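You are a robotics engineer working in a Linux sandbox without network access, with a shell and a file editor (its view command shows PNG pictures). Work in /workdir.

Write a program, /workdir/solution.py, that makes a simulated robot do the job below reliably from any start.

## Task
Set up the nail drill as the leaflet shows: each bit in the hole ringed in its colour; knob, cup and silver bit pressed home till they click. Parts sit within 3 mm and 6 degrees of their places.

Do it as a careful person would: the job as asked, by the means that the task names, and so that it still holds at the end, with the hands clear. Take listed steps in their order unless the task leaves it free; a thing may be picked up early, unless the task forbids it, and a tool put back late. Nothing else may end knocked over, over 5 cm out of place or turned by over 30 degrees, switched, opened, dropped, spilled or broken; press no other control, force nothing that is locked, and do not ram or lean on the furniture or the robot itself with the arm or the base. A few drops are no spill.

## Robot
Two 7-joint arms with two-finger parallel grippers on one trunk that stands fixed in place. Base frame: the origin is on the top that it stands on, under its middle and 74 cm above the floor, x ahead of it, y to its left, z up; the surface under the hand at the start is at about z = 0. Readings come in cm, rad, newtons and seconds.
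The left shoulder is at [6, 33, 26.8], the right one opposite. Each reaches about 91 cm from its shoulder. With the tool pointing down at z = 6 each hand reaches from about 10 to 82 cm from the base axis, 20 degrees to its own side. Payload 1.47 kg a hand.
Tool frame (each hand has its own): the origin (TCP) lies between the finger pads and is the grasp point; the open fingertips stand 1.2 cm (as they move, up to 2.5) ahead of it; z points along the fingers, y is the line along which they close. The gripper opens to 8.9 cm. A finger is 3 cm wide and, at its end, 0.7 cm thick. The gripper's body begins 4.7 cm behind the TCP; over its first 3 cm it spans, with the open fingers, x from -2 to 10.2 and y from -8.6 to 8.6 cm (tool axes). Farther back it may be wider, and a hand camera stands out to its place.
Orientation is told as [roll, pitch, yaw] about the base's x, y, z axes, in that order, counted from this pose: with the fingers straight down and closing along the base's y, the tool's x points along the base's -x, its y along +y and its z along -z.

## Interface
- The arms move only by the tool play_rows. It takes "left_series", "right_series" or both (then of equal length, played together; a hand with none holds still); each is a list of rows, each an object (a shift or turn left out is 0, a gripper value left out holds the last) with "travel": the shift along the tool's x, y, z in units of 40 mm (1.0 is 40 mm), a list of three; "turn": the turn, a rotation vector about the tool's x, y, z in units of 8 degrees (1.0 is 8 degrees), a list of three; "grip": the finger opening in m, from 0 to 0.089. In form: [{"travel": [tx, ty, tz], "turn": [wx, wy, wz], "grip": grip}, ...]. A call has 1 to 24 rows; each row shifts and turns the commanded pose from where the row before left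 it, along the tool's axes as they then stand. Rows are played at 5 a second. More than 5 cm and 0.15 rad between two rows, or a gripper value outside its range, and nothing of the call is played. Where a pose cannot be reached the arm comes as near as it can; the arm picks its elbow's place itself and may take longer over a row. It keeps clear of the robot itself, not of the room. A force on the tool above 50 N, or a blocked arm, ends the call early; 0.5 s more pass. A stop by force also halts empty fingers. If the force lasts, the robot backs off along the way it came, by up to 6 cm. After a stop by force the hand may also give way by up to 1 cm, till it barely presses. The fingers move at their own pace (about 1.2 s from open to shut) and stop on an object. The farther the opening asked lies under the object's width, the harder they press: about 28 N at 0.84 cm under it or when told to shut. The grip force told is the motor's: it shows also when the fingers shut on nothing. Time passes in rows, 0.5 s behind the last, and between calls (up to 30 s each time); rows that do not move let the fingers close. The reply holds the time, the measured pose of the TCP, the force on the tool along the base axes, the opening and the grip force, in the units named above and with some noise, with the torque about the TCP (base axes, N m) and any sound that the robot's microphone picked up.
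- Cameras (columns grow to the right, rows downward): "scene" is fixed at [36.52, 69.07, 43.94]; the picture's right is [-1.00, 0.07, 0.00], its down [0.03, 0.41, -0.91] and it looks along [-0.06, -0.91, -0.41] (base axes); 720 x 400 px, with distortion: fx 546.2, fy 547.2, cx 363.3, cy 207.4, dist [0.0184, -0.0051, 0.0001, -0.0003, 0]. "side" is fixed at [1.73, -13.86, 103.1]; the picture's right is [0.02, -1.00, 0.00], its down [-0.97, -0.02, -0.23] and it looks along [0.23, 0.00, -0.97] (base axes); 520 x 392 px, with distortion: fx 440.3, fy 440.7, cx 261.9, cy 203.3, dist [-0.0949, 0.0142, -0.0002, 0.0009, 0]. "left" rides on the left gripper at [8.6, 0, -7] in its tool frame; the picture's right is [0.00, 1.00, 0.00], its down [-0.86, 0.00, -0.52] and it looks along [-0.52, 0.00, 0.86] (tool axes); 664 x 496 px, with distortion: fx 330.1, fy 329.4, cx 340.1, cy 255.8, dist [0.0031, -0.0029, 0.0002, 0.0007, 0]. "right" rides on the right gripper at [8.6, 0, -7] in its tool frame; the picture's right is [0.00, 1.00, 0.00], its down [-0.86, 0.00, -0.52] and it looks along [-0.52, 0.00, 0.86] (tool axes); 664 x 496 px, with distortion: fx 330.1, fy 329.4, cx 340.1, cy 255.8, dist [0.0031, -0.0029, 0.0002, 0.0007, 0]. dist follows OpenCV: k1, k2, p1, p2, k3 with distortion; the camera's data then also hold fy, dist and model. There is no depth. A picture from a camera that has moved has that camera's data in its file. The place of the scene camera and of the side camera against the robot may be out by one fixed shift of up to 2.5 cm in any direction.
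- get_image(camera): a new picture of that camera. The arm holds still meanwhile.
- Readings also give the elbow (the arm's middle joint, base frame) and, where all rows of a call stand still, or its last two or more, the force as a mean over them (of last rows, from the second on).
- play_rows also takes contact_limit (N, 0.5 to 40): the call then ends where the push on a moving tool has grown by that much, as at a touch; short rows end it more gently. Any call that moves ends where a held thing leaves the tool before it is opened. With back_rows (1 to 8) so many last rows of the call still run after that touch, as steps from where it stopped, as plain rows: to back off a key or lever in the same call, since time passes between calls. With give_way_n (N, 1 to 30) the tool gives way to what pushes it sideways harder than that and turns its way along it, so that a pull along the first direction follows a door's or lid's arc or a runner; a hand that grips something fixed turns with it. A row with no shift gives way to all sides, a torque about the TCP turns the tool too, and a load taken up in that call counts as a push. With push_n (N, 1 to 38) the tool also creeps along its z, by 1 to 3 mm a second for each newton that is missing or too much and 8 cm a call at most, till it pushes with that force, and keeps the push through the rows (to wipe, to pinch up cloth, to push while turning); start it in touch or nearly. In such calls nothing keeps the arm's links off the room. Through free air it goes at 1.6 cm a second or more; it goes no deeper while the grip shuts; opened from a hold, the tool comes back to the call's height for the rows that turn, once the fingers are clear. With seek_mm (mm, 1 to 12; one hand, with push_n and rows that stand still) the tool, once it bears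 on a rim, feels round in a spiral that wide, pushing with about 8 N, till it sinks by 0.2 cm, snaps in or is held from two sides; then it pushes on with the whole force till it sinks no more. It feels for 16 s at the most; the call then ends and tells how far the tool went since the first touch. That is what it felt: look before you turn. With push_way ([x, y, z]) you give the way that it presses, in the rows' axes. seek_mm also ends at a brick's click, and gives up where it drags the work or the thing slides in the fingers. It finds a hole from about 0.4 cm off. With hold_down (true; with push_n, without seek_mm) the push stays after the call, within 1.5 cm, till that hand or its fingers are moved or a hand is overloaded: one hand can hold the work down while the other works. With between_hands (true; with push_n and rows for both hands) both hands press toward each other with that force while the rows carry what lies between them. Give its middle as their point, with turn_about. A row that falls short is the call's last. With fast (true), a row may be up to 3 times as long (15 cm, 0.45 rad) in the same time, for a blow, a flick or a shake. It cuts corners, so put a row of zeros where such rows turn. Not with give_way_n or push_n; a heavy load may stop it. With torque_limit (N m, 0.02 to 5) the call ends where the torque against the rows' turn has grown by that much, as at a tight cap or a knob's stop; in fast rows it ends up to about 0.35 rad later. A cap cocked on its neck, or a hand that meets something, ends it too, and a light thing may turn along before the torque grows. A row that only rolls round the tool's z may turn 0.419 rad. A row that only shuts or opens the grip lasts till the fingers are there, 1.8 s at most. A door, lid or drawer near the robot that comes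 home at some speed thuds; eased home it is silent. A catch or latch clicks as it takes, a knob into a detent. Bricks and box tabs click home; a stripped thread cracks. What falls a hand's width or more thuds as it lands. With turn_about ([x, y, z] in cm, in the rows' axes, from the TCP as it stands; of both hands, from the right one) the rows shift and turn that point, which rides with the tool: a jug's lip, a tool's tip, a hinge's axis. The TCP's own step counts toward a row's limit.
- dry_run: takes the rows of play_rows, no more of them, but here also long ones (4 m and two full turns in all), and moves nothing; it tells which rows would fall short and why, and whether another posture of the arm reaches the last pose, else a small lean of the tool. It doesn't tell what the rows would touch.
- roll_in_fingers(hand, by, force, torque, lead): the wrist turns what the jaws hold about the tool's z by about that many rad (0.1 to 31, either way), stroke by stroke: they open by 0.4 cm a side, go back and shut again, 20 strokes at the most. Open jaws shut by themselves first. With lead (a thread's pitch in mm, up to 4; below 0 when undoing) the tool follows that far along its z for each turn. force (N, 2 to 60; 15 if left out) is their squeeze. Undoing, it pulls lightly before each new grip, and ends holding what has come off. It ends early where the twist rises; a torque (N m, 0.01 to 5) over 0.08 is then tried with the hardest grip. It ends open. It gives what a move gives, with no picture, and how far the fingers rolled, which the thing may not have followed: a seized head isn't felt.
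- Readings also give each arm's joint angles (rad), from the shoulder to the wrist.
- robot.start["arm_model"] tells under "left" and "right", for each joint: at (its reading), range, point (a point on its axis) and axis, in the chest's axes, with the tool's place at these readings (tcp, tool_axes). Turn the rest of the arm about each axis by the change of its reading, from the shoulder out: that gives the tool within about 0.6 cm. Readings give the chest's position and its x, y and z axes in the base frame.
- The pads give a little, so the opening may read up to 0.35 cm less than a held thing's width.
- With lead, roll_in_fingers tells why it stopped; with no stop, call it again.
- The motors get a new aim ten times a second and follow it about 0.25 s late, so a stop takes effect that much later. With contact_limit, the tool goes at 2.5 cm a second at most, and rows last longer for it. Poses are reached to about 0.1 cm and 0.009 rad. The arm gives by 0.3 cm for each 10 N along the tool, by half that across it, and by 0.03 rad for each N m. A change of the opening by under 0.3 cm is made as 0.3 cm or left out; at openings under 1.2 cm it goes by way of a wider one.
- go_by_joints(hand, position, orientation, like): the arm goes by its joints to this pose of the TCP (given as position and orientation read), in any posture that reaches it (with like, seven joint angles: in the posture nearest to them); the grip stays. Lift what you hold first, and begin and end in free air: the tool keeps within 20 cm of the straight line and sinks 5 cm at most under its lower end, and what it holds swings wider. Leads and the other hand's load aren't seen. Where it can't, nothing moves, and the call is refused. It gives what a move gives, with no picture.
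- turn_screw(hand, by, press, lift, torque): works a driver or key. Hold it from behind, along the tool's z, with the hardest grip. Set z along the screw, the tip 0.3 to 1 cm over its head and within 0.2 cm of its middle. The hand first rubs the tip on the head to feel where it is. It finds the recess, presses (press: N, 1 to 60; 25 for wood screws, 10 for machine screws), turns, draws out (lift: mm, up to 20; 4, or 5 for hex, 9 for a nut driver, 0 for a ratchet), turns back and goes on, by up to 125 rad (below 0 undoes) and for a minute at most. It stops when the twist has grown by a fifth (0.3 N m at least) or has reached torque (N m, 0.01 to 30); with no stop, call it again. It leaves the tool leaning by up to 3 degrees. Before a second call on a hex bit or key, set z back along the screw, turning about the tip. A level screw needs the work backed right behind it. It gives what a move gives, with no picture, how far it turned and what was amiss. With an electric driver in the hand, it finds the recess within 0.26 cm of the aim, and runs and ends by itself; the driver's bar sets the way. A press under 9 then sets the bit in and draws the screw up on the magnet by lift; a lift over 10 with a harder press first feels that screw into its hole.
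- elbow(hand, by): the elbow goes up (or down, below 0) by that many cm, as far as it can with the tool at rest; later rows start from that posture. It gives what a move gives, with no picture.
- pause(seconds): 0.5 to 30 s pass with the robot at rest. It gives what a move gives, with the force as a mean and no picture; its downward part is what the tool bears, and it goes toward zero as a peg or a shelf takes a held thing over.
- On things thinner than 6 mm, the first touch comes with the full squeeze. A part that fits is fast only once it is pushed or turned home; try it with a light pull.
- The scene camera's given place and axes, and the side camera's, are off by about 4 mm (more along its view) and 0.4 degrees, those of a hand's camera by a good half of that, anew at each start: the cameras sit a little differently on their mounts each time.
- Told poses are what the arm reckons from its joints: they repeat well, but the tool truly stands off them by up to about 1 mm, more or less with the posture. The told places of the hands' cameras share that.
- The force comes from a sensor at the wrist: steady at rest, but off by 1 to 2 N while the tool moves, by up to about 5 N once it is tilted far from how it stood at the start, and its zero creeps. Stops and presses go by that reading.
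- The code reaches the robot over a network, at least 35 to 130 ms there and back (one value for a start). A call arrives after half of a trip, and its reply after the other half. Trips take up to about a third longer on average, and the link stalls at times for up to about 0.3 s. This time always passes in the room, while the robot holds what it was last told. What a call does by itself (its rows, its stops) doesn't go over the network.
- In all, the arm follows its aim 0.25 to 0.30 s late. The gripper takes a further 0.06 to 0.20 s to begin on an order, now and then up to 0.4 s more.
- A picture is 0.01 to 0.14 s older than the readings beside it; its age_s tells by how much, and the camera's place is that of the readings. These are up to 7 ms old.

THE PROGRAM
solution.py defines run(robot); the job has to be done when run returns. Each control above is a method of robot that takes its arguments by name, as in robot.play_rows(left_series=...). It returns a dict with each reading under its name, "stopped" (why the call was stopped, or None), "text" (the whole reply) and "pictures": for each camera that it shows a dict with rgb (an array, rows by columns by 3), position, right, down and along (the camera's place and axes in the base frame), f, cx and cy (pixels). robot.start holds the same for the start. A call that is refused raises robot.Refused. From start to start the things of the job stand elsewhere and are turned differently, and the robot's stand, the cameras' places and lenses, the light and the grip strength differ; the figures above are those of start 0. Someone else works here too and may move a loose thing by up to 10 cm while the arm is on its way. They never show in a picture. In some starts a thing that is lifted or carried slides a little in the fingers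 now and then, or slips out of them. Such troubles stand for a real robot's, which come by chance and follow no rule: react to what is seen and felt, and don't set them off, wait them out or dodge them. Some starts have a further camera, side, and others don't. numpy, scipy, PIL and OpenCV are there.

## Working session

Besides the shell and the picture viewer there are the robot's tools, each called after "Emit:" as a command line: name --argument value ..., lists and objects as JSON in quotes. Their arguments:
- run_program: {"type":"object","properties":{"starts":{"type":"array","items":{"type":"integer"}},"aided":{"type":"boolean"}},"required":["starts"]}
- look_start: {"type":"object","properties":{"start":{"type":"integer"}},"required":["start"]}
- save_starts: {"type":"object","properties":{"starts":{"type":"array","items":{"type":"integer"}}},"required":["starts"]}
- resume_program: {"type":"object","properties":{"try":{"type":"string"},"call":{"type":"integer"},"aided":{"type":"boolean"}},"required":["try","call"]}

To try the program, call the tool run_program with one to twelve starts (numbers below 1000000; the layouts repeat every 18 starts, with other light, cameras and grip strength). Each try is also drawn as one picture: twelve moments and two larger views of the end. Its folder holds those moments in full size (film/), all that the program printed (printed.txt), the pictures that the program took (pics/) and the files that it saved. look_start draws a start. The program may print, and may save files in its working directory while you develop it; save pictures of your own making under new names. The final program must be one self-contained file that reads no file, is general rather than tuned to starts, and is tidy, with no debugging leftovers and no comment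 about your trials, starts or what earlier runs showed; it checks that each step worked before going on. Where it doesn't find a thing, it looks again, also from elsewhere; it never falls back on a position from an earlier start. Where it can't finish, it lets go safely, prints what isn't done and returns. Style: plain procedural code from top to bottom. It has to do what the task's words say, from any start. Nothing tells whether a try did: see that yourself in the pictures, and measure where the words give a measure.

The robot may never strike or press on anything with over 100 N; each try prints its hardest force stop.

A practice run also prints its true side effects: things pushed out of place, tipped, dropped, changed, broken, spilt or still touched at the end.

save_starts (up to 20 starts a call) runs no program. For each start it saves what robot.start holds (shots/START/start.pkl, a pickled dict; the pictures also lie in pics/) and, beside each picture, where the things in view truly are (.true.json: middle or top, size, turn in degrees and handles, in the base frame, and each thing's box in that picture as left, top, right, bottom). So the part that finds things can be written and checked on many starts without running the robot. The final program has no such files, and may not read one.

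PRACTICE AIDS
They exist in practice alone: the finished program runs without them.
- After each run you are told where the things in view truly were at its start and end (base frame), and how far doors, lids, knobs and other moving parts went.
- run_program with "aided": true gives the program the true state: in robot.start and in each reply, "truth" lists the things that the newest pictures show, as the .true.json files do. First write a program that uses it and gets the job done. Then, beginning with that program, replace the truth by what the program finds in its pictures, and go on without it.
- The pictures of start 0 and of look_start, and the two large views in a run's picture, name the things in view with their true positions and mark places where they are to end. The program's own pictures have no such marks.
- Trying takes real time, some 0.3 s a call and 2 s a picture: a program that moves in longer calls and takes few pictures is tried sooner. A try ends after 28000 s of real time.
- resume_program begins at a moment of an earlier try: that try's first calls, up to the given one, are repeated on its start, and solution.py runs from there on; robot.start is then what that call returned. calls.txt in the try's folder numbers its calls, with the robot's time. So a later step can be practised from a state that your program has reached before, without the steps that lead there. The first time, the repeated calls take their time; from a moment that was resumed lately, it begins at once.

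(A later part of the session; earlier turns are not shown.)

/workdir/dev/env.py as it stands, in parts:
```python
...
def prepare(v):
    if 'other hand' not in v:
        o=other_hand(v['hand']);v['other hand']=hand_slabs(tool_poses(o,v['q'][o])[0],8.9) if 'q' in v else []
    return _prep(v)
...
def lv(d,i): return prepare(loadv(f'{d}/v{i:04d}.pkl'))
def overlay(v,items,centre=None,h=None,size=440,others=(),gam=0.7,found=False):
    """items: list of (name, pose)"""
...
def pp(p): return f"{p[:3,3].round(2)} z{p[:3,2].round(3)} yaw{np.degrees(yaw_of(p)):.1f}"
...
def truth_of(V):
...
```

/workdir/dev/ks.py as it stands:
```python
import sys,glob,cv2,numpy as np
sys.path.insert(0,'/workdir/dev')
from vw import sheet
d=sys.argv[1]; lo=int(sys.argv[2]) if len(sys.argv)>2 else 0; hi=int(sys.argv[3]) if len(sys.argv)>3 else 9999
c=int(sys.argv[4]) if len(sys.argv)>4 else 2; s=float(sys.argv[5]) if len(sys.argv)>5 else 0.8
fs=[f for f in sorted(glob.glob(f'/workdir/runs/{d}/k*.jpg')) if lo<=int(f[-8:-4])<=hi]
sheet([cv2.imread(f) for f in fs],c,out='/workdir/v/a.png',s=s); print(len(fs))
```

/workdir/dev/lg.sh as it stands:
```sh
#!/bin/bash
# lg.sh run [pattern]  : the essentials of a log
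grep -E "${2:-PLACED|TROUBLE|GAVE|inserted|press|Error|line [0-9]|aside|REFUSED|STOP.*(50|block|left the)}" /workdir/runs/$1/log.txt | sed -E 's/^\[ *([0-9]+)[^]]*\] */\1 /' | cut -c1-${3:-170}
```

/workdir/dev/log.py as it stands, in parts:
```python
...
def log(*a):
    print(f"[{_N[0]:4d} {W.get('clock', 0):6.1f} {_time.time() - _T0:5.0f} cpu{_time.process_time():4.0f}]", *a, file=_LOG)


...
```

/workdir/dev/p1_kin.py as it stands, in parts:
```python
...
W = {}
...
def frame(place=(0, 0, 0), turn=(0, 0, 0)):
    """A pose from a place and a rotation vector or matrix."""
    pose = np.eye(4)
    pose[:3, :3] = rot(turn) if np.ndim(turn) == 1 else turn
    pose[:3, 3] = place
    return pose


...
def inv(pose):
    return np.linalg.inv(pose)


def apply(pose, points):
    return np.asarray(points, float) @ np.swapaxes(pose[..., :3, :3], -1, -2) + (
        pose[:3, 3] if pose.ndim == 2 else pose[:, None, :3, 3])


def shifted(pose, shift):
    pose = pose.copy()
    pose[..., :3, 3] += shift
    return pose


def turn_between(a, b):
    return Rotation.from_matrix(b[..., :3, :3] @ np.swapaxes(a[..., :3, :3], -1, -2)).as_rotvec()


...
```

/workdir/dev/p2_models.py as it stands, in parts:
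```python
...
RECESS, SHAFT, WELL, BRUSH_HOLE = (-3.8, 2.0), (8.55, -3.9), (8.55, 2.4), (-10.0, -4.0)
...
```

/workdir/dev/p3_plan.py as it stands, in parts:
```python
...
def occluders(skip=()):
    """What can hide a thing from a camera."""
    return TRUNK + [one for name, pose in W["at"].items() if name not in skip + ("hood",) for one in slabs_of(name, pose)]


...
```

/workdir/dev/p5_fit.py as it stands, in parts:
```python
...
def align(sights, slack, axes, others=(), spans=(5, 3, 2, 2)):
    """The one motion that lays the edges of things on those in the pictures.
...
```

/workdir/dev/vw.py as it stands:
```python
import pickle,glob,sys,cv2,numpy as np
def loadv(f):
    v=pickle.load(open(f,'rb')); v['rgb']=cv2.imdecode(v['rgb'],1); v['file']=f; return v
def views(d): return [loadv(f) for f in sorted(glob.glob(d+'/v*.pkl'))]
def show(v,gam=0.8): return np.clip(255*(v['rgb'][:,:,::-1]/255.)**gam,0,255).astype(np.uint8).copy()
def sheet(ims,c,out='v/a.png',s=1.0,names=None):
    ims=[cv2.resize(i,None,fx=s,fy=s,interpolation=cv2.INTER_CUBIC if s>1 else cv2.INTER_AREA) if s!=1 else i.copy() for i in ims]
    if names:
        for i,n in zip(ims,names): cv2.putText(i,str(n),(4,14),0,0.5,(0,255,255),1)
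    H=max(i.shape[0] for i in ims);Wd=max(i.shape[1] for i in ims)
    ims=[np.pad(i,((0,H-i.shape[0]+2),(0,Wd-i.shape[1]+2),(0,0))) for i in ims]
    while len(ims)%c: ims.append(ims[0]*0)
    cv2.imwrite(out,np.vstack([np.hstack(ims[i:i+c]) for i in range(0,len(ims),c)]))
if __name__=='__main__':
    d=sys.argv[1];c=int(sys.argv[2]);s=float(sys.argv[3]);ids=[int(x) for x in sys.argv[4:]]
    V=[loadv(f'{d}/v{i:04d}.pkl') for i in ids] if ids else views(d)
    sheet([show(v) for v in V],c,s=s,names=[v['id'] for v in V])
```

```bash
cd /workdir && dev/lg.sh 019_start4 "PLACED|TROUBLE|inserted|press|sought|heard" 150
```

```text
47 inserted to 0.07 short 0.0 of 0.6 [0.   0.07 0.07] z[0. 0. 1.] yaw-0.2
54 PLACED block 0.73 [-0.01  0.06  0.07] z[0.   0.01 1.  ] yaw-0.2
79 inserted to 0.45 short 0.49 of 1.5 [-0.03 -0.08  0.45] z[0. 0. 1.] yaw-67.9
86 PLACED red bit 0.75 [-0.06 -0.05  0.01] z[-0.01 -0.02  1.  ] yaw-67.9
105 inserted to 0.01 short 0.1 of 1.5 [-0.02 -0.02  0.01] z[0. 0. 1.] yaw-67.5
112 PLACED blue bit 0.8 [-0.02  0.01  0.  ] z[-0.  0.  1.] yaw-67.8
135 inserted to -0.03 short 0.0 of 1.5 [-0.01  0.   -0.03] z[-0.  0.  1.] yaw-67.4
142 PLACED green bit 0.75 [-0.01 -0.03 -0.03] z[-0.   -0.01  1.  ] yaw-67.4
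160 inserted to 0.04 short 0.0 of 1.5 [-0.08  0.06  0.04] z[0.01 0.   1.  ] yaw-22.7
167 PLACED yellow bit 0.78 [-0.03 -0.01  0.01] z[-0. -0.  1.] yaw-23.0
189 inserted to -0.06 short 0.0 of 1.5 [ 0.02  0.01 -0.06] z[-0. -0.  1.] yaw-44.8
196 PLACED pink bit 0.76 [ 0.2   0.05 -0.04] z[-0.01 -0.06  1.  ] yaw-44.8
218 inserted to 1.39 short 0.0 of 1.5 [-0.04  0.04  1.39] z[0. 0. 1.] yaw-44.8
223 inserted to -0.02 short 0.0 of 1.5 [-0.    0.01 -0.02] z[0. 0. 1.] yaw-44.8
233 inserted to -0.18 short 0.0 of 1.5 [ 0.03 -0.07 -0.18] z[-0. -0.  1.] yaw-44.8
240 PLACED white bit 0.72 [ 0.   -0.03 -0.03] z[ 0.   -0.01  1.  ] yaw-44.8
270 inserted to 1.96 short 0.07 of 1.4 [-0.04  0.02  1.96] z[ 0. -0.  1.] yaw179.8
271 sought to 1.04 [-0.41 -0.07  1.04] z[ 0.   -0.01  1.  ] yaw-179.9 ["right joints allow a turn about the tool's z of: [0.698, -5.411]", 'the right 
278 inserted to 1.73 short 0.07 of 1.4 [-0.16  0.09  1.73] z[-0.01  0.01  1.  ] yaw-179.8
279 sought to 1.15 [-0.13 -0.02  1.15] z[-0.01  0.    1.  ] yaw179.8 ["right joints allow a turn about the tool's z of: [0.698, -5.411]", 'the right t
287 inserted to 1.18 short 0.0 of 1.4 [-0.03  0.03  1.18] z[-0. -0.  1.] yaw178.3
288 sought to 1.01 [ 0.22 -0.12  1.01] z[-0.01  0.01  1.  ] yaw178.4 ["right joints allow a turn about the tool's z of: [1.222, -5.934]", 'the right t
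291 pressed 10 to 0.97 []
296 PLACED orange sleeve 1 0.3 [-0.45 -0.09 -0.38] z[ 0.01 -0.05  1.  ] yaw178.3
315 inserted to -0.04 short 0.0 of 1.4 [ 0.07 -0.   -0.04] z[-0. -0.  1.] yaw-157.9
322 PLACED purple sleeve 1 0.73 [ 0.04 -0.04 -0.16] z[-0.01  0.02  1.  ] yaw-157.8
348 inserted to 1.46 short 0.0 of 1.4 [-0.06 -0.01  1.46] z[-0.  0.  1.] yaw-67.1
349 sought to 0.06 [0.05 0.3  0.06] z[0.01 0.01 1.  ] yaw-66.4 ["right joints allow a turn about the tool's z of: [3.665, -4.014]", 'the right tool we
356 PLACED orange sleeve 2 0.74 [ 0.02  0.12 -0.13] z[ 0.   -0.01  1.  ] yaw-66.5
374 inserted to -0.02 short 0.0 of 1.4 [-0.01  0.04 -0.02] z[-0.  0.  1.] yaw-22.4
381 PLACED purple sleeve 2 0.75 [-0.01  0.03 -0.15] z[ 0.02 -0.    1.  ] yaw-22.5
400 inserted to 0.01 short 0.0 of 1.4 [ 0.03 -0.03  0.01] z[0. 0. 1.] yaw-179.9
407 PLACED hood 0.65 [-0.04 -0.08 -0.  ] z[0.   0.01 1.  ] yaw-179.9
431 inserted to 0.2 short 0.0 of 0.95 [0.01 0.1  0.2 ] z[-0.  0.  1.] yaw-157.9
434 play l 8 {'push_n': 22, 'push_way': [-0.008999878500492072, -0.0019999176672676816, 0.9999575003550402]} [26.8, -23.81, 7.54] F [-2.8, 6.3, 18.6] 
434 pressed 22 to -0.48 ['heard: snap']
439 PLACED knob 0.79 [-0.04  0.1   0.08] z[ 0. -0.  1.] yaw-157.6
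466 inserted to 1.94 short 0.0 of 1.8 [0.12 0.04 1.94] z[-0.  0.  1.] yaw-112.3
467 sought to 0.08 [0.16 0.32 0.08] z[-0.01 -0.02  1.  ] yaw-113.1 ["left joints allow a turn about the tool's z of: [3.665, -2.443]", 'the left tool 
474 inserted to 1.36 short 0.0 of 1.8 [-0.05  0.07  1.36] z[-0. -0.  1.] yaw-113.2
477 pressed 10 to 1.33 []
482 PLACED brush 0.42 [ 0.15 -0.01  0.21] z[0.   0.02 1.  ] yaw-113.2
486 pressed 18 to 0.17 []
491 PLACED brush 0.3 [ 0.2  -0.23 -0.04] z[0.05 0.03 1.  ] yaw-113.2
491 TROUBLE the brush is not seen in its place
600 TROUBLE the cup has to be taken anew
630 inserted to 0.9 short 0.0 of 0.8 [0.09 0.09 0.9 ] z[-0.  0.  1.] yaw157.3
631 sought to 0.44 [0.39 0.01 0.44] z[ 0.01 -0.01  1.  ] yaw157.6 ["right joints allow a turn about the tool's z of: [3.316, -4.014]", 'the right tool
634 play r 8 {'push_n': 22, 'push_way': [-0.9191826291655566, -0.0035444361506765105, 0.3938156055981891]} [32.44, -24.86, 8.29] F [-0.2, 0.3, 22.8] w
634 pressed 22 to 0.02 ['heard: snap']
639 PLACED cup 0.8 [-0.07 -0.01  0.05] z[-0.01 -0.01  1.  ] yaw158.0
671 inserted to 0.03 short 0.0 of 4 [-0.05 -0.    0.03] z[0. 0. 1.] yaw135.2
678 PLACED handpiece 0.69 [-0.03  0.01  0.01] z[-0.  0.  1.] yaw135.2
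700 inserted to 0.37 short 0.0 of 1.6 [-0.12  0.05  0.37] z[ 0.01 -0.    1.  ] yaw-0.2
703 play r 8 {'push_n': 22, 'push_way': [-0.017322476285221152, -0.018798964683364856, 0.9996732119758848]} [33.05, -23.21, 19.69] F [-0.4, 1.7, 17.6]
703 pressed 22 to -0.67 ['heard: snap']
708 PLACED silver bit 0.68 [-0.03 -0.03 -0.09] z[-0.01 -0.    1.  ] yaw-0.2
```

```bash
cd /workdir && cat dev/t21.py; sed -n '/^\[ 240/,/^\[ 297/p' runs/019_start4/log.txt | grep -v "go_b\|look\|checkp" | sed -E "s/'push_way[^}]*//; s/^\[ *([0-9]+)[^]]*\] */\1 /; s/stopped in row ([0-9]+).*/row \1/" | cut -c1-230; python dev/ks.py 019_start4 262 297 3 0.55
```

```text
# replay of grip measurements
exec(open('/workdir/dev/env.py').read())
import re
d='runs/'+sys.argv[1]; W['found']=[]
def keep(*a): pass
def log(*a):
    if 'track' in a[0] and a[1]==NAME: OUT.append(f"s{a[2][0]:.2f}/{a[2][1]:.2f} t{a[4]} {a[8].round(2)} {a[9][:2].round(1)}")
seats=dict(SEATS,**{c + " bit": seat("block", HOLES[i], BLOCK_TOP, 1.5) for i, c in enumerate("green yellow pink blue white red".split())})
ids=[int(f[-8:-4]) for f in sorted(glob.glob(d+'/v*.pkl'))]
last=None
for i in ids:
    if i+1 not in ids: continue
    a,b=lv(d,i),lv(d,i+1)
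    if not a['held'] or a['hand']==b['hand']: continue
    hand=list(a['held'])[0]; NAME=a['held'][hand][0]
    W['mount']=a['mount']; W['at']=dict(a['at'])
    if NAME!=last: W['held']=dict(a['held']); W['in']={}; print(NAME)
    last=NAME; V={v['hand']:v for v in (a,b)}
    for h in HANDS: W['tool'][h]=V[h]['tool']; W['width'][h]=V[h]['width']; W['q'][h]=V[h]['q'][h]
    look=lambda h:V[h]; OUT=[]
    measure_grip(hand,seats[NAME])
    p=W['tool'][hand]@W['held'][hand][1]
    T=[x for x in a['truth'] or [] if TN[x['name']]==kind(NAME) and np.linalg.norm(np.subtract(x['centre'],middle_of(NAME,p)))<1.5]
    print('  ',i,OUT,'foot',W['held'][hand][1][:3,3].round(2),'tilt',np.degrees(np.arccos(p[2,2])).round(1),*[(x['tilt'],(middle_of(NAME,p)-x['centre']).round(2)) for x in T])
240 track block [   0.76    0.95 1755.17] try 0 first 0.76 moved [-0.03 -0.01  0.03] [0.   0.   0.02]
240 view shifts [-0.02 -0.02 -0.03] [ 0.05 -0.05 -0.01]
240 track white bit [  0.72   0.86 157.09] try 1 first 0.67 moved [ 0.03 -0.02 -0.03] [ 0.16  0.22 -0.  ]
240 PLACED white bit 0.72 [ 0.   -0.03 -0.03] z[ 0.   -0.01  1.  ] yaw-44.8
240 plan orange sleeve 1 right 1.2 [-0.    0.    3.46] z[ 0.  0. -1.] yaw180.0
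244 play r 1  [31.1, -8.09, 14.29] F [-0.2, 0.3, 0.9] w 2.92 g 0.1   
247 recheck orange sleeve 1 0.5 [ 22.   -50.43   0.  ] z[0. 0. 1.] yaw-167.4 -> [ 22.47 -50.5    0.  ] z[0. 0. 1.] yaw72.6
248 play r 1  [22.45, -50.59, 6.81] F [0.0, 0.4, 1.5] w 2.92 g 0.0   
249 play r 9 {'contact_limit': 5} [22.49, -50.53, 3.48] F [-0.1, 0.1, 1.1] w 2.92 g 0.0   
249 pick landing [ 0.02 -0.03  0.01]
250 play r 1  [22.48, -50.53, 3.48] F [0.1, 0.0, 1.2] w 1.32 g 25.1   
251 play r 6  [22.48, -50.49, 8.01] F [-0.1, 0.3, 0.5] w 1.32 g 25.1   
257 watch cost 5.1 of 3.1
259 track block [   0.7     0.89 1541.59] try 0 first 0.7 moved [0.06 0.06 0.01] [ 0.    0.   -0.05]
259 view shifts [-0.01 -0.01  0.05] [ 0.01 -0.06 -0.04]
259 track orange sleeve 1 [  0.64   0.86 133.9 ] try 2 first 0.48 moved [-0.48  0.06  0.6 ] [ 0.   -5.75  0.02]
259 part vs seat 0.64 [ 0.27 -0.22  6.43] z[ 0.09 -0.04  0.99] yaw157.5
263 watch cost 7.1 of 3.8
265 track block [   0.67    0.84 1367.36] try 0 first 0.67 moved [-0.03  0.02 -0.06] [ 0.    0.   -0.14]
265 view shifts [-0.02  0.01 -0.03] [0.08 0.02 0.01]
265 track orange sleeve 1 [  0.38   0.76 192.12] try 0 first 0.38 moved [-0.   -0.01  0.  ] [-0.02 -0.04 -0.  ]
265 part vs seat 0.38 [0.01 0.05 5.96] z[ 0. -0.  1.] yaw180.0
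266 play r 1  [33.84, -13.43, 14.65] F [0.2, 0.2, 0.9] w 1.32 g 25.3   
267 play r 7 {'contact_limit': 6} [33.95, -13.38, 11.4] F [0.2, -0.1, 1.2] w 1.32 g 25.0   
269 track block [   0.71    0.92 1249.24] try 0 first 0.71 moved [0.02 0.05 0.04] [0.   0.   0.12]
269 view shifts [ 0.   -0.02  0.04] [0.04 0.04 0.02]
269 track orange sleeve 1 [  0.41   0.77 175.5 ] try 0 first 0.41 moved [ 0.02 -0.02  0.  ] [-0.09 -0.26  0.  ]
269 part vs seat 0.41 [-0.07 -0.03  2.12] z[0. 0. 1.] yaw179.8
270 play r 17 {'contact_limit': 7} [33.98, -13.41, 11.24] F [0.3, 0.1, 1.2] w 1.32 g 25.1  STOP row 5
270 inserted to 1.96 short 0.07 of 1.4 [-0.04  0.02  1.96] z[ 0. -0.  1.] yaw179.8
271 play r 4 {'push_n': 8, 'seek_mm': 3, } [33.86, -13.03, 10.32] F [-0.1, 0.1, 1.8] w 1.32 g 24.9  STOP row 4
271 sought to 1.04 [-0.41 -0.07  1.04] z[ 0.   -0.01  1.  ] yaw-179.9 ["right joints allow a turn about the tool's z of: [0.698, -5.411]", 'the right tool went since the first touch: [-0.16, 0.32, -0.89]', 'row 4
273 track block [   0.74    0.93 1279.95] try 0 first 0.74 moved [ 0.1   0.   -0.03] [0.   0.   0.01]
273 view shifts [ 0.   -0.02  0.04] [ 0.03  0.05 -0.  ]
273 track orange sleeve 1 [ 0.35  0.78 91.48] try 0 first 0.35 moved [ 0.01 -0.01 -0.01] [ 0.01 -0.04  0.  ]
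273 part vs seat 0.35 [-0.55 -0.07  1.03] z[ 0.   -0.01  1.  ] yaw-179.9
274 play r 3  [33.82, -13.02, 11.3] F [0.3, 0.0, 1.2] w 1.32 g 25.1   
275 play r 2 {'contact_limit': 6} [33.96, -13.63, 11.43] F [0.0, -0.3, 1.1] w 1.32 g 24.9   
277 track block [   0.7     0.9  1233.69] try 0 first 0.7 moved [-0.03 -0.   -0.04] [ 0.    0.   -0.03]
277 view shifts [ 0.   -0.02  0.05] [0.03 0.05 0.01]
277 track orange sleeve 1 [  0.39   0.71 179.46] try 10 first 0.3 moved [ 0.1  -0.03 -0.13] [-1.2  -5.24  0.04]
277 part vs seat 0.39 [-0.17  0.07  2.  ] z[ 0.09 -0.02  1.  ] yaw-179.7
278 play r 20 {'contact_limit': 7} [34.07, -13.36, 11.11] F [-0.1, -0.7, 2.2] w 1.27 g 24.8  STOP row 11
278 inserted to 1.73 short 0.07 of 1.4 [-0.16  0.09  1.73] z[-0.01  0.01  1.  ] yaw-179.8
279 play r 4 {'push_n': 8, 'seek_mm': 3, } [33.95, -13.39, 10.53] F [1.6, -2.5, 9.0] w 1.27 g 24.8   ['the right tool went since the first touch: [-0.07, 0.01, -0.52]']
279 sought to 1.15 [-0.13 -0.02  1.15] z[-0.01  0.    1.  ] yaw179.8 ["right joints allow a turn about the tool's z of: [0.698, -5.411]", 'the right tool went since the first touch: [-0.07, 0.01, -0.52]']
280 play r 3  [33.75, -13.28, 11.04] F [0.3, -0.2, 0.6] w 1.27 g 25.3   
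281 play r 2 {'contact_limit': 6} [33.97, -13.62, 11.62] F [0.0, -0.2, 1.2] w 1.27 g 24.8   
283 track block [   0.67    0.88 1210.89] try 0 first 0.67 moved [-0.06 -0.02 -0.05] [ 0.    0.   -0.01]
283 view shifts [ 0.   -0.02  0.05] [0.05 0.06 0.02]
283 track orange sleeve 1 [  0.34   0.55 167.93] try 0 first 0.34 moved [-0.08  0.   -0.05] [0.02 0.54 0.  ]
283 track orange sleeve 1 [  0.55   0.85 137.39] try 18 first 0.34 moved [ 0.29  0.12 -0.19] [-4.11 18.11 -0.63]
283 part vs seat 0.55 [ 0.28 -0.01  2.12] z[-0.31 -0.06  0.95] yaw177.6
284 play r 8 {'contact_limit': 6} [34.18, -14.27, 11.8] F [0.1, 0.9, 1.3] w 1.27 g 24.7   
286 track block [   0.74    0.91 1265.52] try 0 first 0.74 moved [-0.03  0.   -0.06] [0.   0.   0.09]
286 view shifts [-0.   -0.01  0.01] [0.04 0.04 0.02]
286 track orange sleeve 1 [  0.35   0.61 123.97] try 0 first 0.35 moved [-0.04 -0.   -0.04] [0.01 0.11 0.  ]
286 part vs seat 0.35 [0.03 0.01 2.22] z[-0. -0.  1.] yaw178.3
287 play r 18 {'contact_limit': 7} [34.2, -14.21, 10.76] F [-0.3, 0.2, 1.8] w 1.27 g 24.6  STOP row 11
287 inserted to 1.18 short 0.0 of 1.4 [-0.03  0.03  1.18] z[-0. -0.  1.] yaw178.3
288 play r 4 {'push_n': 8, 'seek_mm': 3, } [34.08, -14.44, 10.59] F [0.1, 0.2, 1.1] w 1.27 g 24.8  STOP row 4
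288 sought to 1.01 [ 0.22 -0.12  1.01] z[-0.01  0.01  1.  ] yaw178.4 ["right joints allow a turn about the tool's z of: [1.222, -5.934]", 'the right tool went since the first touch: [-0.2, -0.26, -0.15]', 'row 4
290 track block [   0.76    0.96 1095.  ] try 0 first 0.76 moved [-0.07  0.11 -0.  ] [0.   0.   0.07]
290 view shifts [ 0.   -0.02  0.03] [ 0.03  0.01 -0.01]
290 track orange sleeve 1 [  0.43   0.69 101.79] try 0 first 0.43 moved [ 0.01 -0.01 -0.  ] [-0.03 -0.07  0.  ]
290 part vs seat 0.43 [ 0.25 -0.23  0.98] z[-0.01  0.01  1.  ] yaw178.3
291 play r 8 {'push_n': 10, } [34.21, -14.41, 10.58] F [-3.5, -1.7, 10.6] w 1.27 g 25.1   
291 pressed 10 to 0.97 []
292 play r 1  [34.21, -14.41, 10.59] F [0.3, 0.5, 1.3] w 2.0 g 0.1   
293 play r 1  [34.16, -14.41, 11.57] F [0.1, 0.5, 1.2] w 2.0 g 0.1   
294 play r 3  [34.12, -14.48, 15.13] F [0.0, 0.8, 0.9] w 2.0 g 0.1   
296 track block [   0.72    0.92 1323.99] try 0 first 0.72 moved [-0.04 -0.01 -0.02] [ 0.    0.   -0.07]
296 view shifts [-0.01 -0.02  0.03] [ 0.04  0.   -0.02]
296 track orange sleeve 1 [  0.3    0.6  100.48] try 5 first 0.15 moved [ 0.43  0.16 -0.38] [-2.63 -0.61 -0.  ]
296 PLACED orange sleeve 1 0.3 [-0.45 -0.09 -0.38] z[ 0.01 -0.05  1.  ] yaw178.3
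296 plan purple sleeve 1 left 1.0 [-0.    0.    3.46] z[ 0.  0. -1.] yaw180.0
8
```

View /workdir/v/a.png

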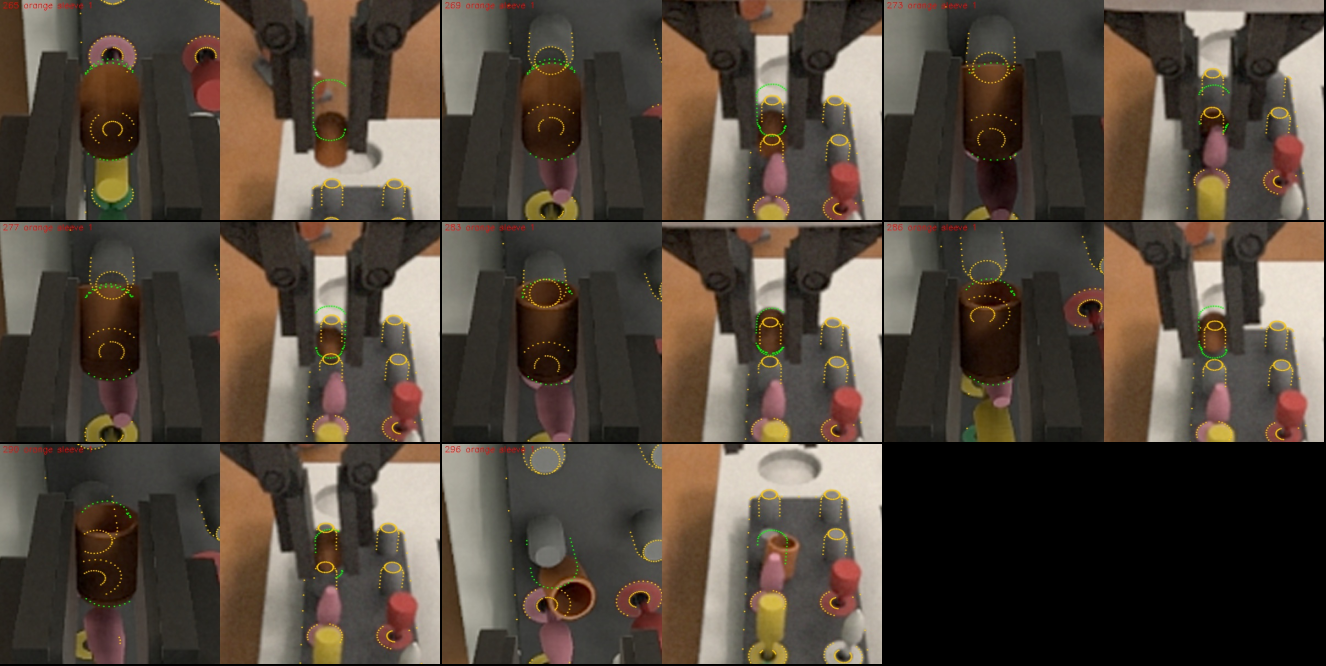

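```bash
cd /workdir && cat > dev/seg.sh <<'E'
#!/bin/bash
# seg.sh RUN lo hi [exclude] [width]
awk -v lo=$2 -v hi=$3 '{s=$0; sub(/^\[ */,"",s); n=s+0; if(n>=lo&&n<=hi)print}' /workdir/runs/$1/log.txt | grep -vE "${4:-go_b|look|checkp|view shifts|track (block|base|cup|handp)}" | sed -E "s/'push_way[^}]*//; s/^\[ *([0-9]+)[^]]*\] */\1 /; s/stopped in row ([0-9]+).*/row \1/; s/\[.(left|right) joints allow[^]]*\]//; s/'contact_limit'/cl/" | cut -c1-${5:-200}
E
chmod +x dev/seg.sh; dev/seg.sh 019_start4 439 491; python dev/ks.py 019_start4 445 492 3 0.55
```

```text
439 track knob [  0.79   0.99 435.51] try 0 first 0.79 moved [-0.   -0.11  0.08] [-0.14  0.    0.  ]
439 PLACED knob 0.79 [-0.04  0.1   0.08] z[ 0. -0.  1.] yaw-157.6
439 plan brush left 0.4 [-0.    0.    5.81] z[ 0.  0. -1.] yaw180.0
442 play l 1  [26.65, -23.64, 12.09] F [-0.8, 0.1, -0.2] w 2.83 g 0.0   
445 review rack [0.63] [3.69] [34.41 14.95 -0.06] z[0. 0. 1.] yaw89.5 -> [34.4  14.99 -0.03] z[0. 0. 1.] yaw90.0
445 rack brush [0.64]
445 recheck brush 0.64 [34.4   3.77  0.6 ] z[ 0.   -0.01  1.  ] yaw90.0 -> [34.36  3.86  0.56] z[ 0.   -0.01  1.  ] yaw90.0
446 play l 1  [34.48, 3.72, 9.87] F [-1.1, 0.2, 0.1] w 2.83 g 0.0   
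447 play l 9 {cl: 5} [34.32, 3.82, 6.42] F [-0.8, -0.5, 0.2] w 2.83 g 0.0   
447 pick landing [-0.05  0.    0.04]
448 play l 1  [34.32, 3.82, 6.4] F [-0.9, -0.5, 0.2] w 1.19 g 24.9   
449 play l 6  [34.32, 3.79, 10.84] F [-0.7, 0.2, -0.3] w 1.19 g 24.7   
456 watch cost 4.9 of 3.1
458 track brush [  0.39   0.62 248.07] try 0 first 0.39 moved [-0.02  0.02  0.03] [ 0.32  1.14 -0.  ]
458 part vs seat 0.39 [0.   0.12 6.34] z[-0.01 -0.01  1.  ] yaw-112.7
459 play l 1  [26.43, -5.0, 14.81] F [-1.0, 0.0, 0.4] w 1.19 g 25.1   
460 play l 7 {cl: 6} [26.5, -4.97, 11.67] F [-1.0, -0.2, 0.2] w 1.19 g 25.0   
462 track brush [  0.43   0.64 247.2 ] try 1 first 0.35 moved [-0.29 -0.01  0.17] [-0.48  1.39 -0.  ]
462 part vs seat 0.43 [0.12 0.4  2.84] z[-0.01 -0.02  1.  ] yaw-112.7
463 play l 1 {cl: 6} [26.21, -4.9, 11.35] F [-0.8, 0.2, -0.1] w 1.19 g 24.9   
465 track brush [  0.37   0.56 247.13] try 0 first 0.37 moved [-0.03 -0.    0.01] [-0.29  0.25  0.  ]
465 part vs seat 0.37 [-0.03  0.03  2.52] z[ 0.01 -0.    1.  ] yaw-112.4
466 play l 19 {cl: 7} [26.27, -4.99, 10.77] F [-0.5, 0.1, 1.0] w 1.19 g 25.0  STOP row 9
466 inserted to 1.94 short 0.0 of 1.8 [0.12 0.04 1.94] z[-0.  0.  1.] yaw-112.3
467 play l 4 {'push_n': 8, 'seek_mm': 3, } [26.43, -5.01, 8.9] F [-0.6, 0.0, 0.9] w 1.16 g 24.8  STOP row 4
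467 sought to 0.08 [0.16 0.32 0.08] z[-0.01 -0.02  1.  ] yaw-113.1 ", 'the left tool went since the first touch: [0.16, -0.05, -1.85]', 'row 4
469 track brush [ 0.35  0.72 96.2 ] try 1 first 0.3 moved [-0.11  0.02  0.09] [ 0.42 -2.84 -0.  ]
469 track brush [ 0.42  0.85 93.13] try 27 first 0.3 moved [ 0.85  0.   -0.39] [ 0.02 -9.05 -0.13]
469 part vs seat 0.42 [-0.41 -1.03 -0.31] z[0.06 0.13 0.99] yaw-113.3
470 play l 7  [26.48, -5.0, 11.64] F [-1.1, 0.0, -0.1] w 1.16 g 24.7   
471 play l 4 {cl: 6} [26.65, -5.15, 11.91] F [-0.8, -0.4, 0.0] w 1.16 g 24.8   
473 track brush [  0.43   0.7  212.61] try 0 first 0.43 moved [-0.03 -0.01  0.01] [-0.13  0.87  0.  ]
473 part vs seat 0.43 [0.06 0.05 2.61] z[-0.   -0.01  1.  ] yaw-113.2
474 play l 19 {cl: 7} [26.74, -5.04, 10.66] F [-1.3, 0.4, 0.8] w 1.16 g 25.1  STOP row 12
474 inserted to 1.36 short 0.0 of 1.8 [-0.05  0.07  1.36] z[-0. -0.  1.] yaw-113.2
476 track brush [  0.47   0.81 145.74] try 0 first 0.47 moved [-0.01  0.   -0.02] [-0.25 -0.72  0.  ]
476 part vs seat 0.47 [-0.08  0.03  1.36] z[0.01 0.01 1.  ] yaw-113.3
477 play l 8 {'push_n': 10, } [26.75, -5.21, 10.64] F [-1.5, 2.3, 9.6] w 1.16 g 24.3   
477 pressed 10 to 1.33 []
478 play l 1  [26.74, -5.19, 10.63] F [-1.0, 0.0, 0.3] w 1.89 g 0.0   
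479 play l 1  [26.72, -5.02, 11.57] F [-0.9, -0.2, 0.0] w 1.89 g 0.0   
480 play l 3  [26.75, -5.07, 15.14] F [-0.6, 0.1, -0.4] w 1.89 g 0.0   
482 track brush [  0.42   0.71 320.12] try 4 first 0.37 moved [-0.08  0.13  0.21] [ 0.38 -1.14  0.  ]
482 PLACED brush 0.42 [ 0.15 -0.01  0.21] z[0.   0.02 1.  ] yaw-113.2
483 play l 2  [26.61, -5.11, 12.89] F [-0.8, 0.2, -0.4] w 1.89 g 0.2   
484 play l 12 {cl: 5} [26.68, -5.29, 9.6] F [-0.8, -0.3, 0.3] w 1.89 g 0.0   
485 play l 1  [26.68, -5.29, 9.58] F [-0.6, -0.3, 0.4] w 1.16 g 24.6   
486 play l 8 {'push_n': 18, } [26.85, -5.59, 9.54] F [-3.6, 3.9, 18.5] w 1.16 g 25.1   
486 pressed 18 to 0.17 []
487 play l 1  [26.85, -5.61, 9.55] F [-1.1, -0.2, 0.3] w 1.89 g 0.0   
488 play l 1  [26.71, -5.29, 9.94] F [-1.0, -0.1, 0.2] w 1.89 g 0.0   
489 play l 3  [26.65, -5.27, 14.04] F [-1.1, -0.1, 0.4] w 1.89 g 0.1   
491 track brush [  0.3    0.52 324.05] try 3 first 0.23 moved [ 0.04  0.33 -0.04] [-1.81 -2.8   0.  ]
491 PLACED brush 0.3 [ 0.2  -0.23 -0.04] z[0.05 0.03 1.  ] yaw-113.2
491 TROUBLE the brush is not seen in its place
491 hunt ['brush'] [20.  -2.   0.5]
8
```

View /workdir/v/a.png

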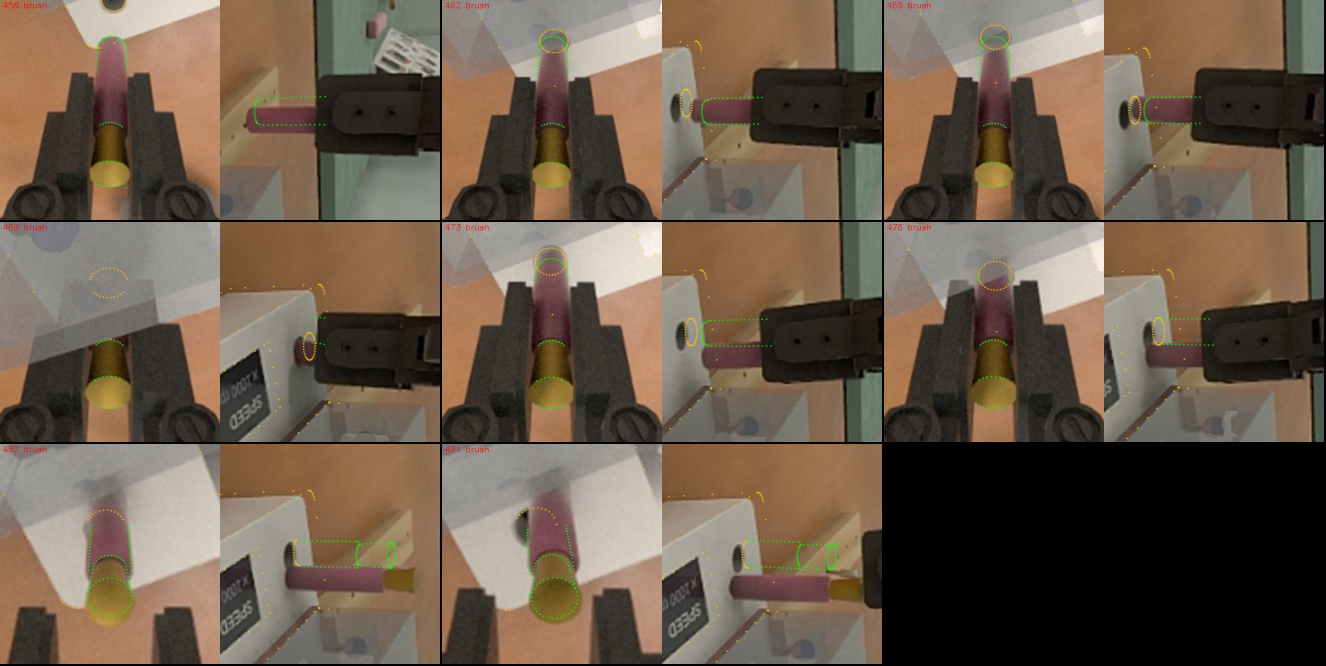

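```bash
cd /workdir && dev/seg.sh 019_start4 452 492 "play|part vs|track brush|PLACED|go_b|press|inser|sought"; grep -h calib runs/019_start*/log.txt | cut -c28-; cat > dev/t24.py <<'E'
exec(open('/workdir/dev/env.py').read())
d='/workdir/runs/019_start4'
ims=[]
for i in (464,465):
    v=lv(d,i); W['at']=v['at']; T=truth_of([v]); print(v['hand'],pp(v['at']['base']), {k:pp(T[k]) for k in T if k in('brush','base','knob')}, v['q'][v['hand']])
    ims.append(overlay(v,[(n,v['at'][n]) for n in ('base','block','knob')],size=660,centre=(330,250),h=330))
cv2.imwrite('/workdir/v/a.png',np.hstack(ims)[80:580])
E
sed -i "s/^TN={/TN={'nail drill base':'base',/" dev/env.py; python dev/t24.py
```

```text
456 watch cost 4.9 of 3.1
457 look left [26.45 -4.95 15.39] z[-0.01  0.01 -1.  ] yaw-22.9
458 look right [ 26.04 -23.23  13.83] z[-0.08  0.93 -0.37] yaw-178.5
458 track base [   0.62    0.78 1328.69] try 0 first 0.62 moved [ 0.05 -0.06 -0.01] [0. 0. 0.]
458 view shifts [ 0.01 -0.01  0.01] [-0.03  0.01  0.05]
461 look left [26.45 -4.96 11.7 ] z[-0.02  0.02 -1.  ] yaw-22.9
462 look right [ 26.04 -23.23  13.84] z[-0.08  0.93 -0.37] yaw-178.5
462 track base [   0.64    0.83 1192.85] try 0 first 0.64 moved [-0.03 -0.01 -0.01] [ 0.    0.   -0.04]
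462 view shifts [ 0.    0.   -0.01] [-0.03 -0.02  0.04]
464 look left [26.17 -4.9  11.37] z[-0.05  0.03 -1.  ] yaw-22.4
465 look right [ 26.04 -23.23  13.84] z[-0.08  0.93 -0.37] yaw-178.5
465 track base [   0.61    0.79 1194.93] try 0 first 0.61 moved [ 0.01 -0.    0.01] [0.   0.   0.04]
465 view shifts [-0.    0.   -0.02] [-0.03 -0.01  0.05]
468 look left [26.44 -4.98  8.91] z[-0.03  0.01 -1.  ] yaw-23.3
469 look right [ 26.04 -23.23  13.84] z[-0.08  0.93 -0.37] yaw-178.5
469 track base [   0.64    0.82 1063.9 ] try 0 first 0.64 moved [-0.01 -0.01  0.01] [0.   0.   0.05]
469 view shifts [ 0.   -0.01  0.  ] [-0.02  0.01  0.03]
472 look left [26.62 -5.12 11.91] z[ 0.09 -0.04 -0.99] yaw-23.2
473 look right [ 26.04 -23.23  13.83] z[-0.08  0.93 -0.37] yaw-178.5
473 track base [   0.6     0.77 1274.23] try 0 first 0.6 moved [ 0.02 -0.   -0.01] [0.   0.   0.03]
473 view shifts [-0.   -0.01  0.02] [-0.02 -0.04  0.03]
475 look left [26.73 -5.05 10.65] z[ 0.08 -0.04 -1.  ] yaw-23.2
476 look right [ 26.04 -23.23  13.84] z[-0.08  0.93 -0.37] yaw-178.5
476 track base [   0.61    0.79 1161.68] try 0 first 0.61 moved [-0.01  0.01 -0.02] [0.   0.   0.01]
476 view shifts [ 0.   -0.01  0.01] [-0.01  0.03  0.02]
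481 look left [26.71 -5.05 15.16] z[ 0.08 -0.04 -1.  ] yaw-23.1
482 look right [ 26.04 -23.23  13.84] z[-0.08  0.93 -0.37] yaw-178.5
482 track base [   0.64    0.8  1307.03] try 0 first 0.64 moved [-0.05 -0.   -0.01] [ 0.    0.   -0.02]
482 view shifts [ 0.   -0.    0.01] [-0.    0.02  0.01]
490 look left [26.63 -5.26 14.03] z[ 0.09 -0.06 -0.99] yaw-23.1
491 look right [ 26.04 -23.23  13.83] z[-0.08  0.93 -0.37] yaw-178.5
491 track base [   0.63    0.79 1293.26] try 0 first 0.63 moved [ 0.03 -0.   -0.01] [0.   0.   0.01]
491 view shifts [ 0.   -0.01  0.02] [-0.04 -0.01  0.06]
491 TROUBLE the brush is not seen in its place
491 hunt ['brush'] [20.  -2.   0.5]
 calib left 0.76 [ 0.16 -0.17  0.15]
 calib right 0.81 [ 0.32 -0.01 -0.02]
 calib left 0.82 [-0.05  0.08 -0.64]
 calib right 0.75 [-0.1   0.1  -0.46]
 calib left 0.81 [0.02 0.04 0.3 ]
 calib right 0.71 [ 0.18  0.17 -0.11]
 calib left 0.84 [ 0.08 -0.16  0.01]
 calib right 0.84 [ 0.02  0.29 -0.22]
 calib left 0.82 [-0.04 -0.13 -0.09]
 calib right 0.8 [ 0.08  0.11 -0.41]
 calib left 0.85 [0.08 0.13 0.04]
 calib right 0.85 [-0.03  0.09  0.14]
left [ 30.45 -14.99  -0.  ] z[0. 0. 1.] yaw-90.2 {'brush': '[26.3 -4.9  5.6] z[0. 0. 1.] yaw113.0', 'knob': '[ 26.7  -23.5    5.05] z[0. 0. 1.] yaw-140.0'} [1.026 0.063 0.044 2.314 0.037 0.805 0.651]
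right [ 30.45 -14.99  -0.  ] z[0. 0. 1.] yaw-90.2 {'brush': '[26.3 -4.9  5.6] z[0. 0. 1.] yaw113.0', 'knob': '[ 26.7  -23.5    5.05] z[0. 0. 1.] yaw-140.0'} [-0.555  0.504 -0.059  2.615 -2.262 -1.234 -1.419]
```

View /workdir/v/a.png

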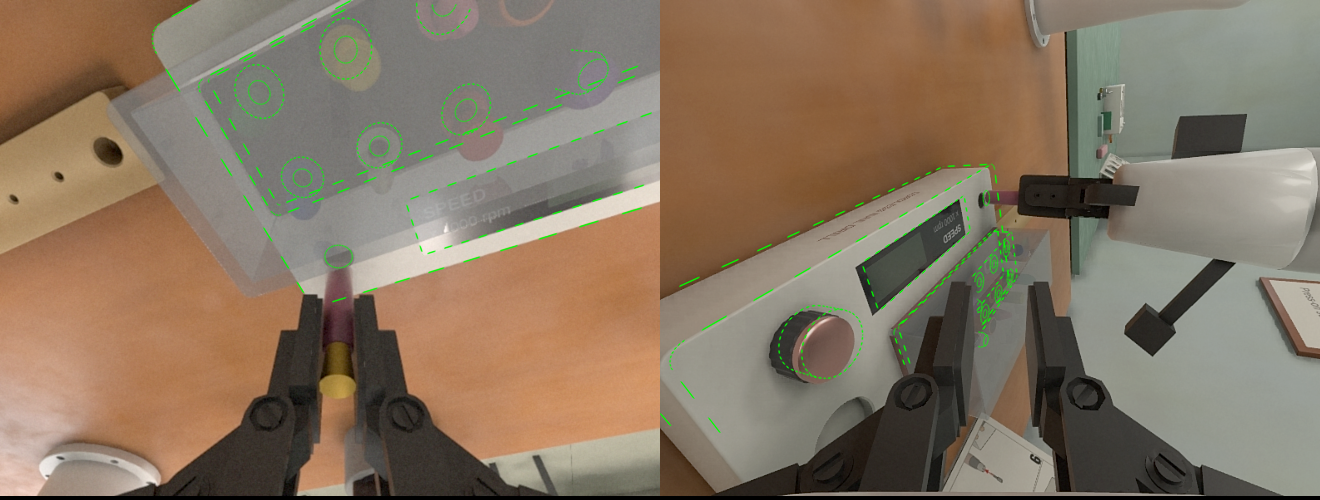

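```bash
cd /workdir && cat > dev/t25.py <<'E'
exec(open('/workdir/dev/env.py').read())
for r in sys.argv[1:]:
  d='/workdir/runs/'+r; print(r)
  ids=[int(f[-8:-4]) for f in sorted(glob.glob(d+'/v*.pkl'))]
  last={}
  for i in ids:
    if i+1 not in ids and i-1 not in ids: continue
    raw=loadv(f'{d}/v{i:04d}.pkl')
    if not raw['held'] or raw['hand'] in raw['held']: continue
    name=list(raw['held'].values())[0][0]
    if last.get('n')==name: continue
    last['n']=name
    v=prepare(raw); W['at']=v['at']; W['mount']=v['mount']
    b=v['at']['base']; base=frame((30.5,round(b[1,3]/5)*5,0),Z*-np.pi/2)
    items=[(v,'base',base)]+([(v,'block',base@frame((*RECESS,4.4)))] if name!='block' else [])
    best=None
    for k in range(6):
        off=W['dice'].normal(0,0.2,3)*(k>0); st=shifted(np.eye(4),off)
        m,borne,tot=align([(v,n,st@p) for _,n,p in items],(0.2,0.2,0.2,0.006,0.006,0.006),v['camera'],occluders(('base','block')),(10,6,4,3,2))
        if best is None or borne>best[0]: best=(borne,m@st,tot)
    c=inv(v['camera'])@inv(best[1])@v['camera']
    mid=apply(base,(0,0,5)); 
    print(f"{i:4d} {v['hand'][0]} {name[:9]:9s} {best[0]:.2f} toolz {v['tool'][2,2]:.1f} shift",c[:3,3].round(2),'turn',np.degrees(turn_between(np.eye(4),c)).round(2),'at base',(apply(best[1],mid)-mid).round(2),v['q'][v['hand']][4:6].round(1))
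E
python dev/t25.py 019_start4 019_start2
```

```text
019_start4
  42 l block     0.94 toolz -0.3 shift [ 0.03 -0.05 -0.09] turn [-0.14 -0.11  0.05] at base [-0.07 -0.03 -0.  ] [0.9 1.8]
  74 l red bit   0.86 toolz -0.7 shift [ 0.05 -0.08  0.07] turn [-0.15 -0.   -0.2 ] at base [-0.08  0.03  0.01] [-1.2  0.5]
 100 r blue bit  0.86 toolz -0.4 shift [ 0.1  -0.1   0.03] turn [ 0.05 -0.41 -0.62] at base [0.06 0.   0.05] [1.  1.5]
 127 l green bit 0.91 toolz -0.4 shift [-0.01  0.02  0.06] turn [ 0.04  0.07 -0.13] at base [-0.    0.04  0.03] [1.  1.5]
 155 l yellow bi 0.87 toolz -0.2 shift [-0.03  0.08  0.02] turn [0.11 0.   0.16] at base [-0.   -0.01  0.02] [0.9 1.8]
 184 l pink bit  0.91 toolz -0.4 shift [-0.03  0.06  0.03] turn [ 0.07  0.06 -0.09] at base [-0.02  0.01 -0.01] [-1.7 -1.1]
 213 l white bit 0.86 toolz -0.4 shift [-0.02  0.01  0.02] turn [ 0.    0.03 -0.09] at base [-0.01  0.02 -0.01] [-1.8 -1.1]
 259 l orange sl 0.85 toolz -0.2 shift [-0.14 -0.02 -0.04] turn [-0.09  0.28  0.16] at base [-0.04 -0.    0.  ] [1.  1.8]
 310 r purple sl 0.88 toolz -0.1 shift [ 0.03 -0.22  0.11] turn [-0.31 -0.22 -0.5 ] at base [ 0.05 -0.1   0.08] [0.8 1.7]
 340 l orange sl 0.87 toolz -0.1 shift [-0.01  0.01  0.02] turn [0.09 0.01 0.11] at base [ 0.01  0.03 -0.01] [1.1 1.7]
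 369 l purple sl 0.87 toolz -0.1 shift [0.08 0.27 0.09] turn [ 0.46 -0.1   0.17] at base [ 0.09 -0.01  0.05] [1.1 1.6]
 395 r hood      0.87 toolz -0.3 shift [-0.05 -0.03  0.13] turn [-0.21  0.49  0.11] at base [0.08 0.06 0.21] [0.7 1.8]
 426 r knob      0.88 toolz -0.4 shift [-0.04 -0.05  0.19] turn [-0.33  0.34 -0.49] at base [ 0.08 -0.07  0.26] [0.5 1.6]
 458 r brush     0.80 toolz -0.4 shift [0.29 0.27 0.1 ] turn [0.96 0.02 1.25] at base [ 0.09 -0.31 -0.14] [-2.3 -1.2]
 619 l cup       0.76 toolz -0.6 shift [ 0.02 -0.02 -0.04] turn [ 0.02 -0.03  0.24] at base [-0.06  0.03  0.03] [0.9 1.6]
 665 l handpiece 0.77 toolz -0.8 shift [-0.03  0.31  0.08] turn [ 0.52  0.13 -0.3 ] at base [ 0. -0. -0.] [-0.6  0.3]
 695 l silver bi 0.55 toolz -0.0 shift [0.4  0.07 0.27] turn [ 0.27 -0.44  0.3 ] at base [0.18 0.25 0.36] [0.2 0.8]
019_start2
  46 r block     0.71 toolz -0.2 shift [-0.12 -0.11  0.05] turn [-0.09  0.1   0.05] at base [ 0.09 -0.05 -0.05] [1.3 1.5]
  80 r red bit   0.89 toolz -0.6 shift [-0.09  0.03  0.09] turn [-0.15  0.21  0.15] at base [ 0.1  -0.06  0.03] [ 0.5 -0.5]
 244 r green bit 0.85 toolz -0.3 shift [-0.01 -0.18  0.04] turn [-0.24  0.1   0.04] at base [-0.05 -0.07 -0.05] [-0.2 -1.2]
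 272 r yellow bi 0.88 toolz -0.4 shift [ 0.17 -0.02  0.07] turn [ 0.07 -0.08 -0.06] at base [-0.01 -0.11 -0.1 ] [-1.2 -1.1]
 301 r pink bit  0.88 toolz -0.4 shift [ 0.05 -0.16  0.03] turn [ 0.03 -0.14 -0.04] at base [ 0.08 -0.12 -0.08] [1.3 1.2]
 330 r white bit 0.80 toolz -0.4 shift [ 0.16 -0.16 -0.03] turn [-0.17 -0.23 -0.13] at base [-0.02 -0.04 -0.1 ] [-0.  -1.1]
 357 l orange sl 0.86 toolz -0.1 shift [-0.08  0.01  0.07] turn [-0.13  0.23 -0.17] at base [-0.04 -0.01  0.07] [0.8 1.7]
 383 l purple sl 0.88 toolz -0.1 shift [-0.06  0.    0.01] turn [-0.12  0.16 -0.26] at base [-0.01 -0.03  0.04] [0.7 1.7]
 414 r orange sl 0.86 toolz -0.0 shift [ 0.1  -0.36 -0.06] turn [-0.32 -0.12 -0.08] at base [ 0.01 -0.06 -0.17] [1.2 1.6]
 440 l purple sl 0.90 toolz -0.0 shift [0.14 0.06 0.04] turn [-0.09 -0.26 -0.02] at base [ 0.01 -0.03  0.11] [0.4 2. ]
 470 r hood      0.79 toolz -0.3 shift [-0.12 -0.06  0.09] turn [-0.23  0.01  0.19] at base [ 0.13  0.   -0.08] [1.3 1.3]
 505 l knob      0.80 toolz -0.3 shift [ 0.15 -0.14  0.07] turn [-0.48 -0.15 -0.08] at base [0.04 0.06 0.16] [ 2.6 -1.2]
 542 r brush     0.74 toolz -0.4 shift [-0.09 -0.07  0.29] turn [-0.18 -0.06  0.01] at base [ 0.3  -0.04 -0.  ] [1.2 1.5]
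 594 l cup       0.75 toolz -0.7 shift [ 0.08  0.03 -0.07] turn [-0.19 -0.09  0.1 ] at base [-0.05  0.03 -0.12] [0.3 1.8]
 625 l handpiece 0.78 toolz -0.6 shift [ 0.19 -0.09 -0.04] turn [-0.29 -0.53  0.06] at base [-0.05  0.02  0.05] [0.7 1.4]
 658 r silver bi 0.97 toolz -0.0 shift [ 0.03 -0.14  0.14] turn [-0.11  0.15  0.04] at base [-0.04 -0.2  -0.06] [-1.8 -1. ]
```

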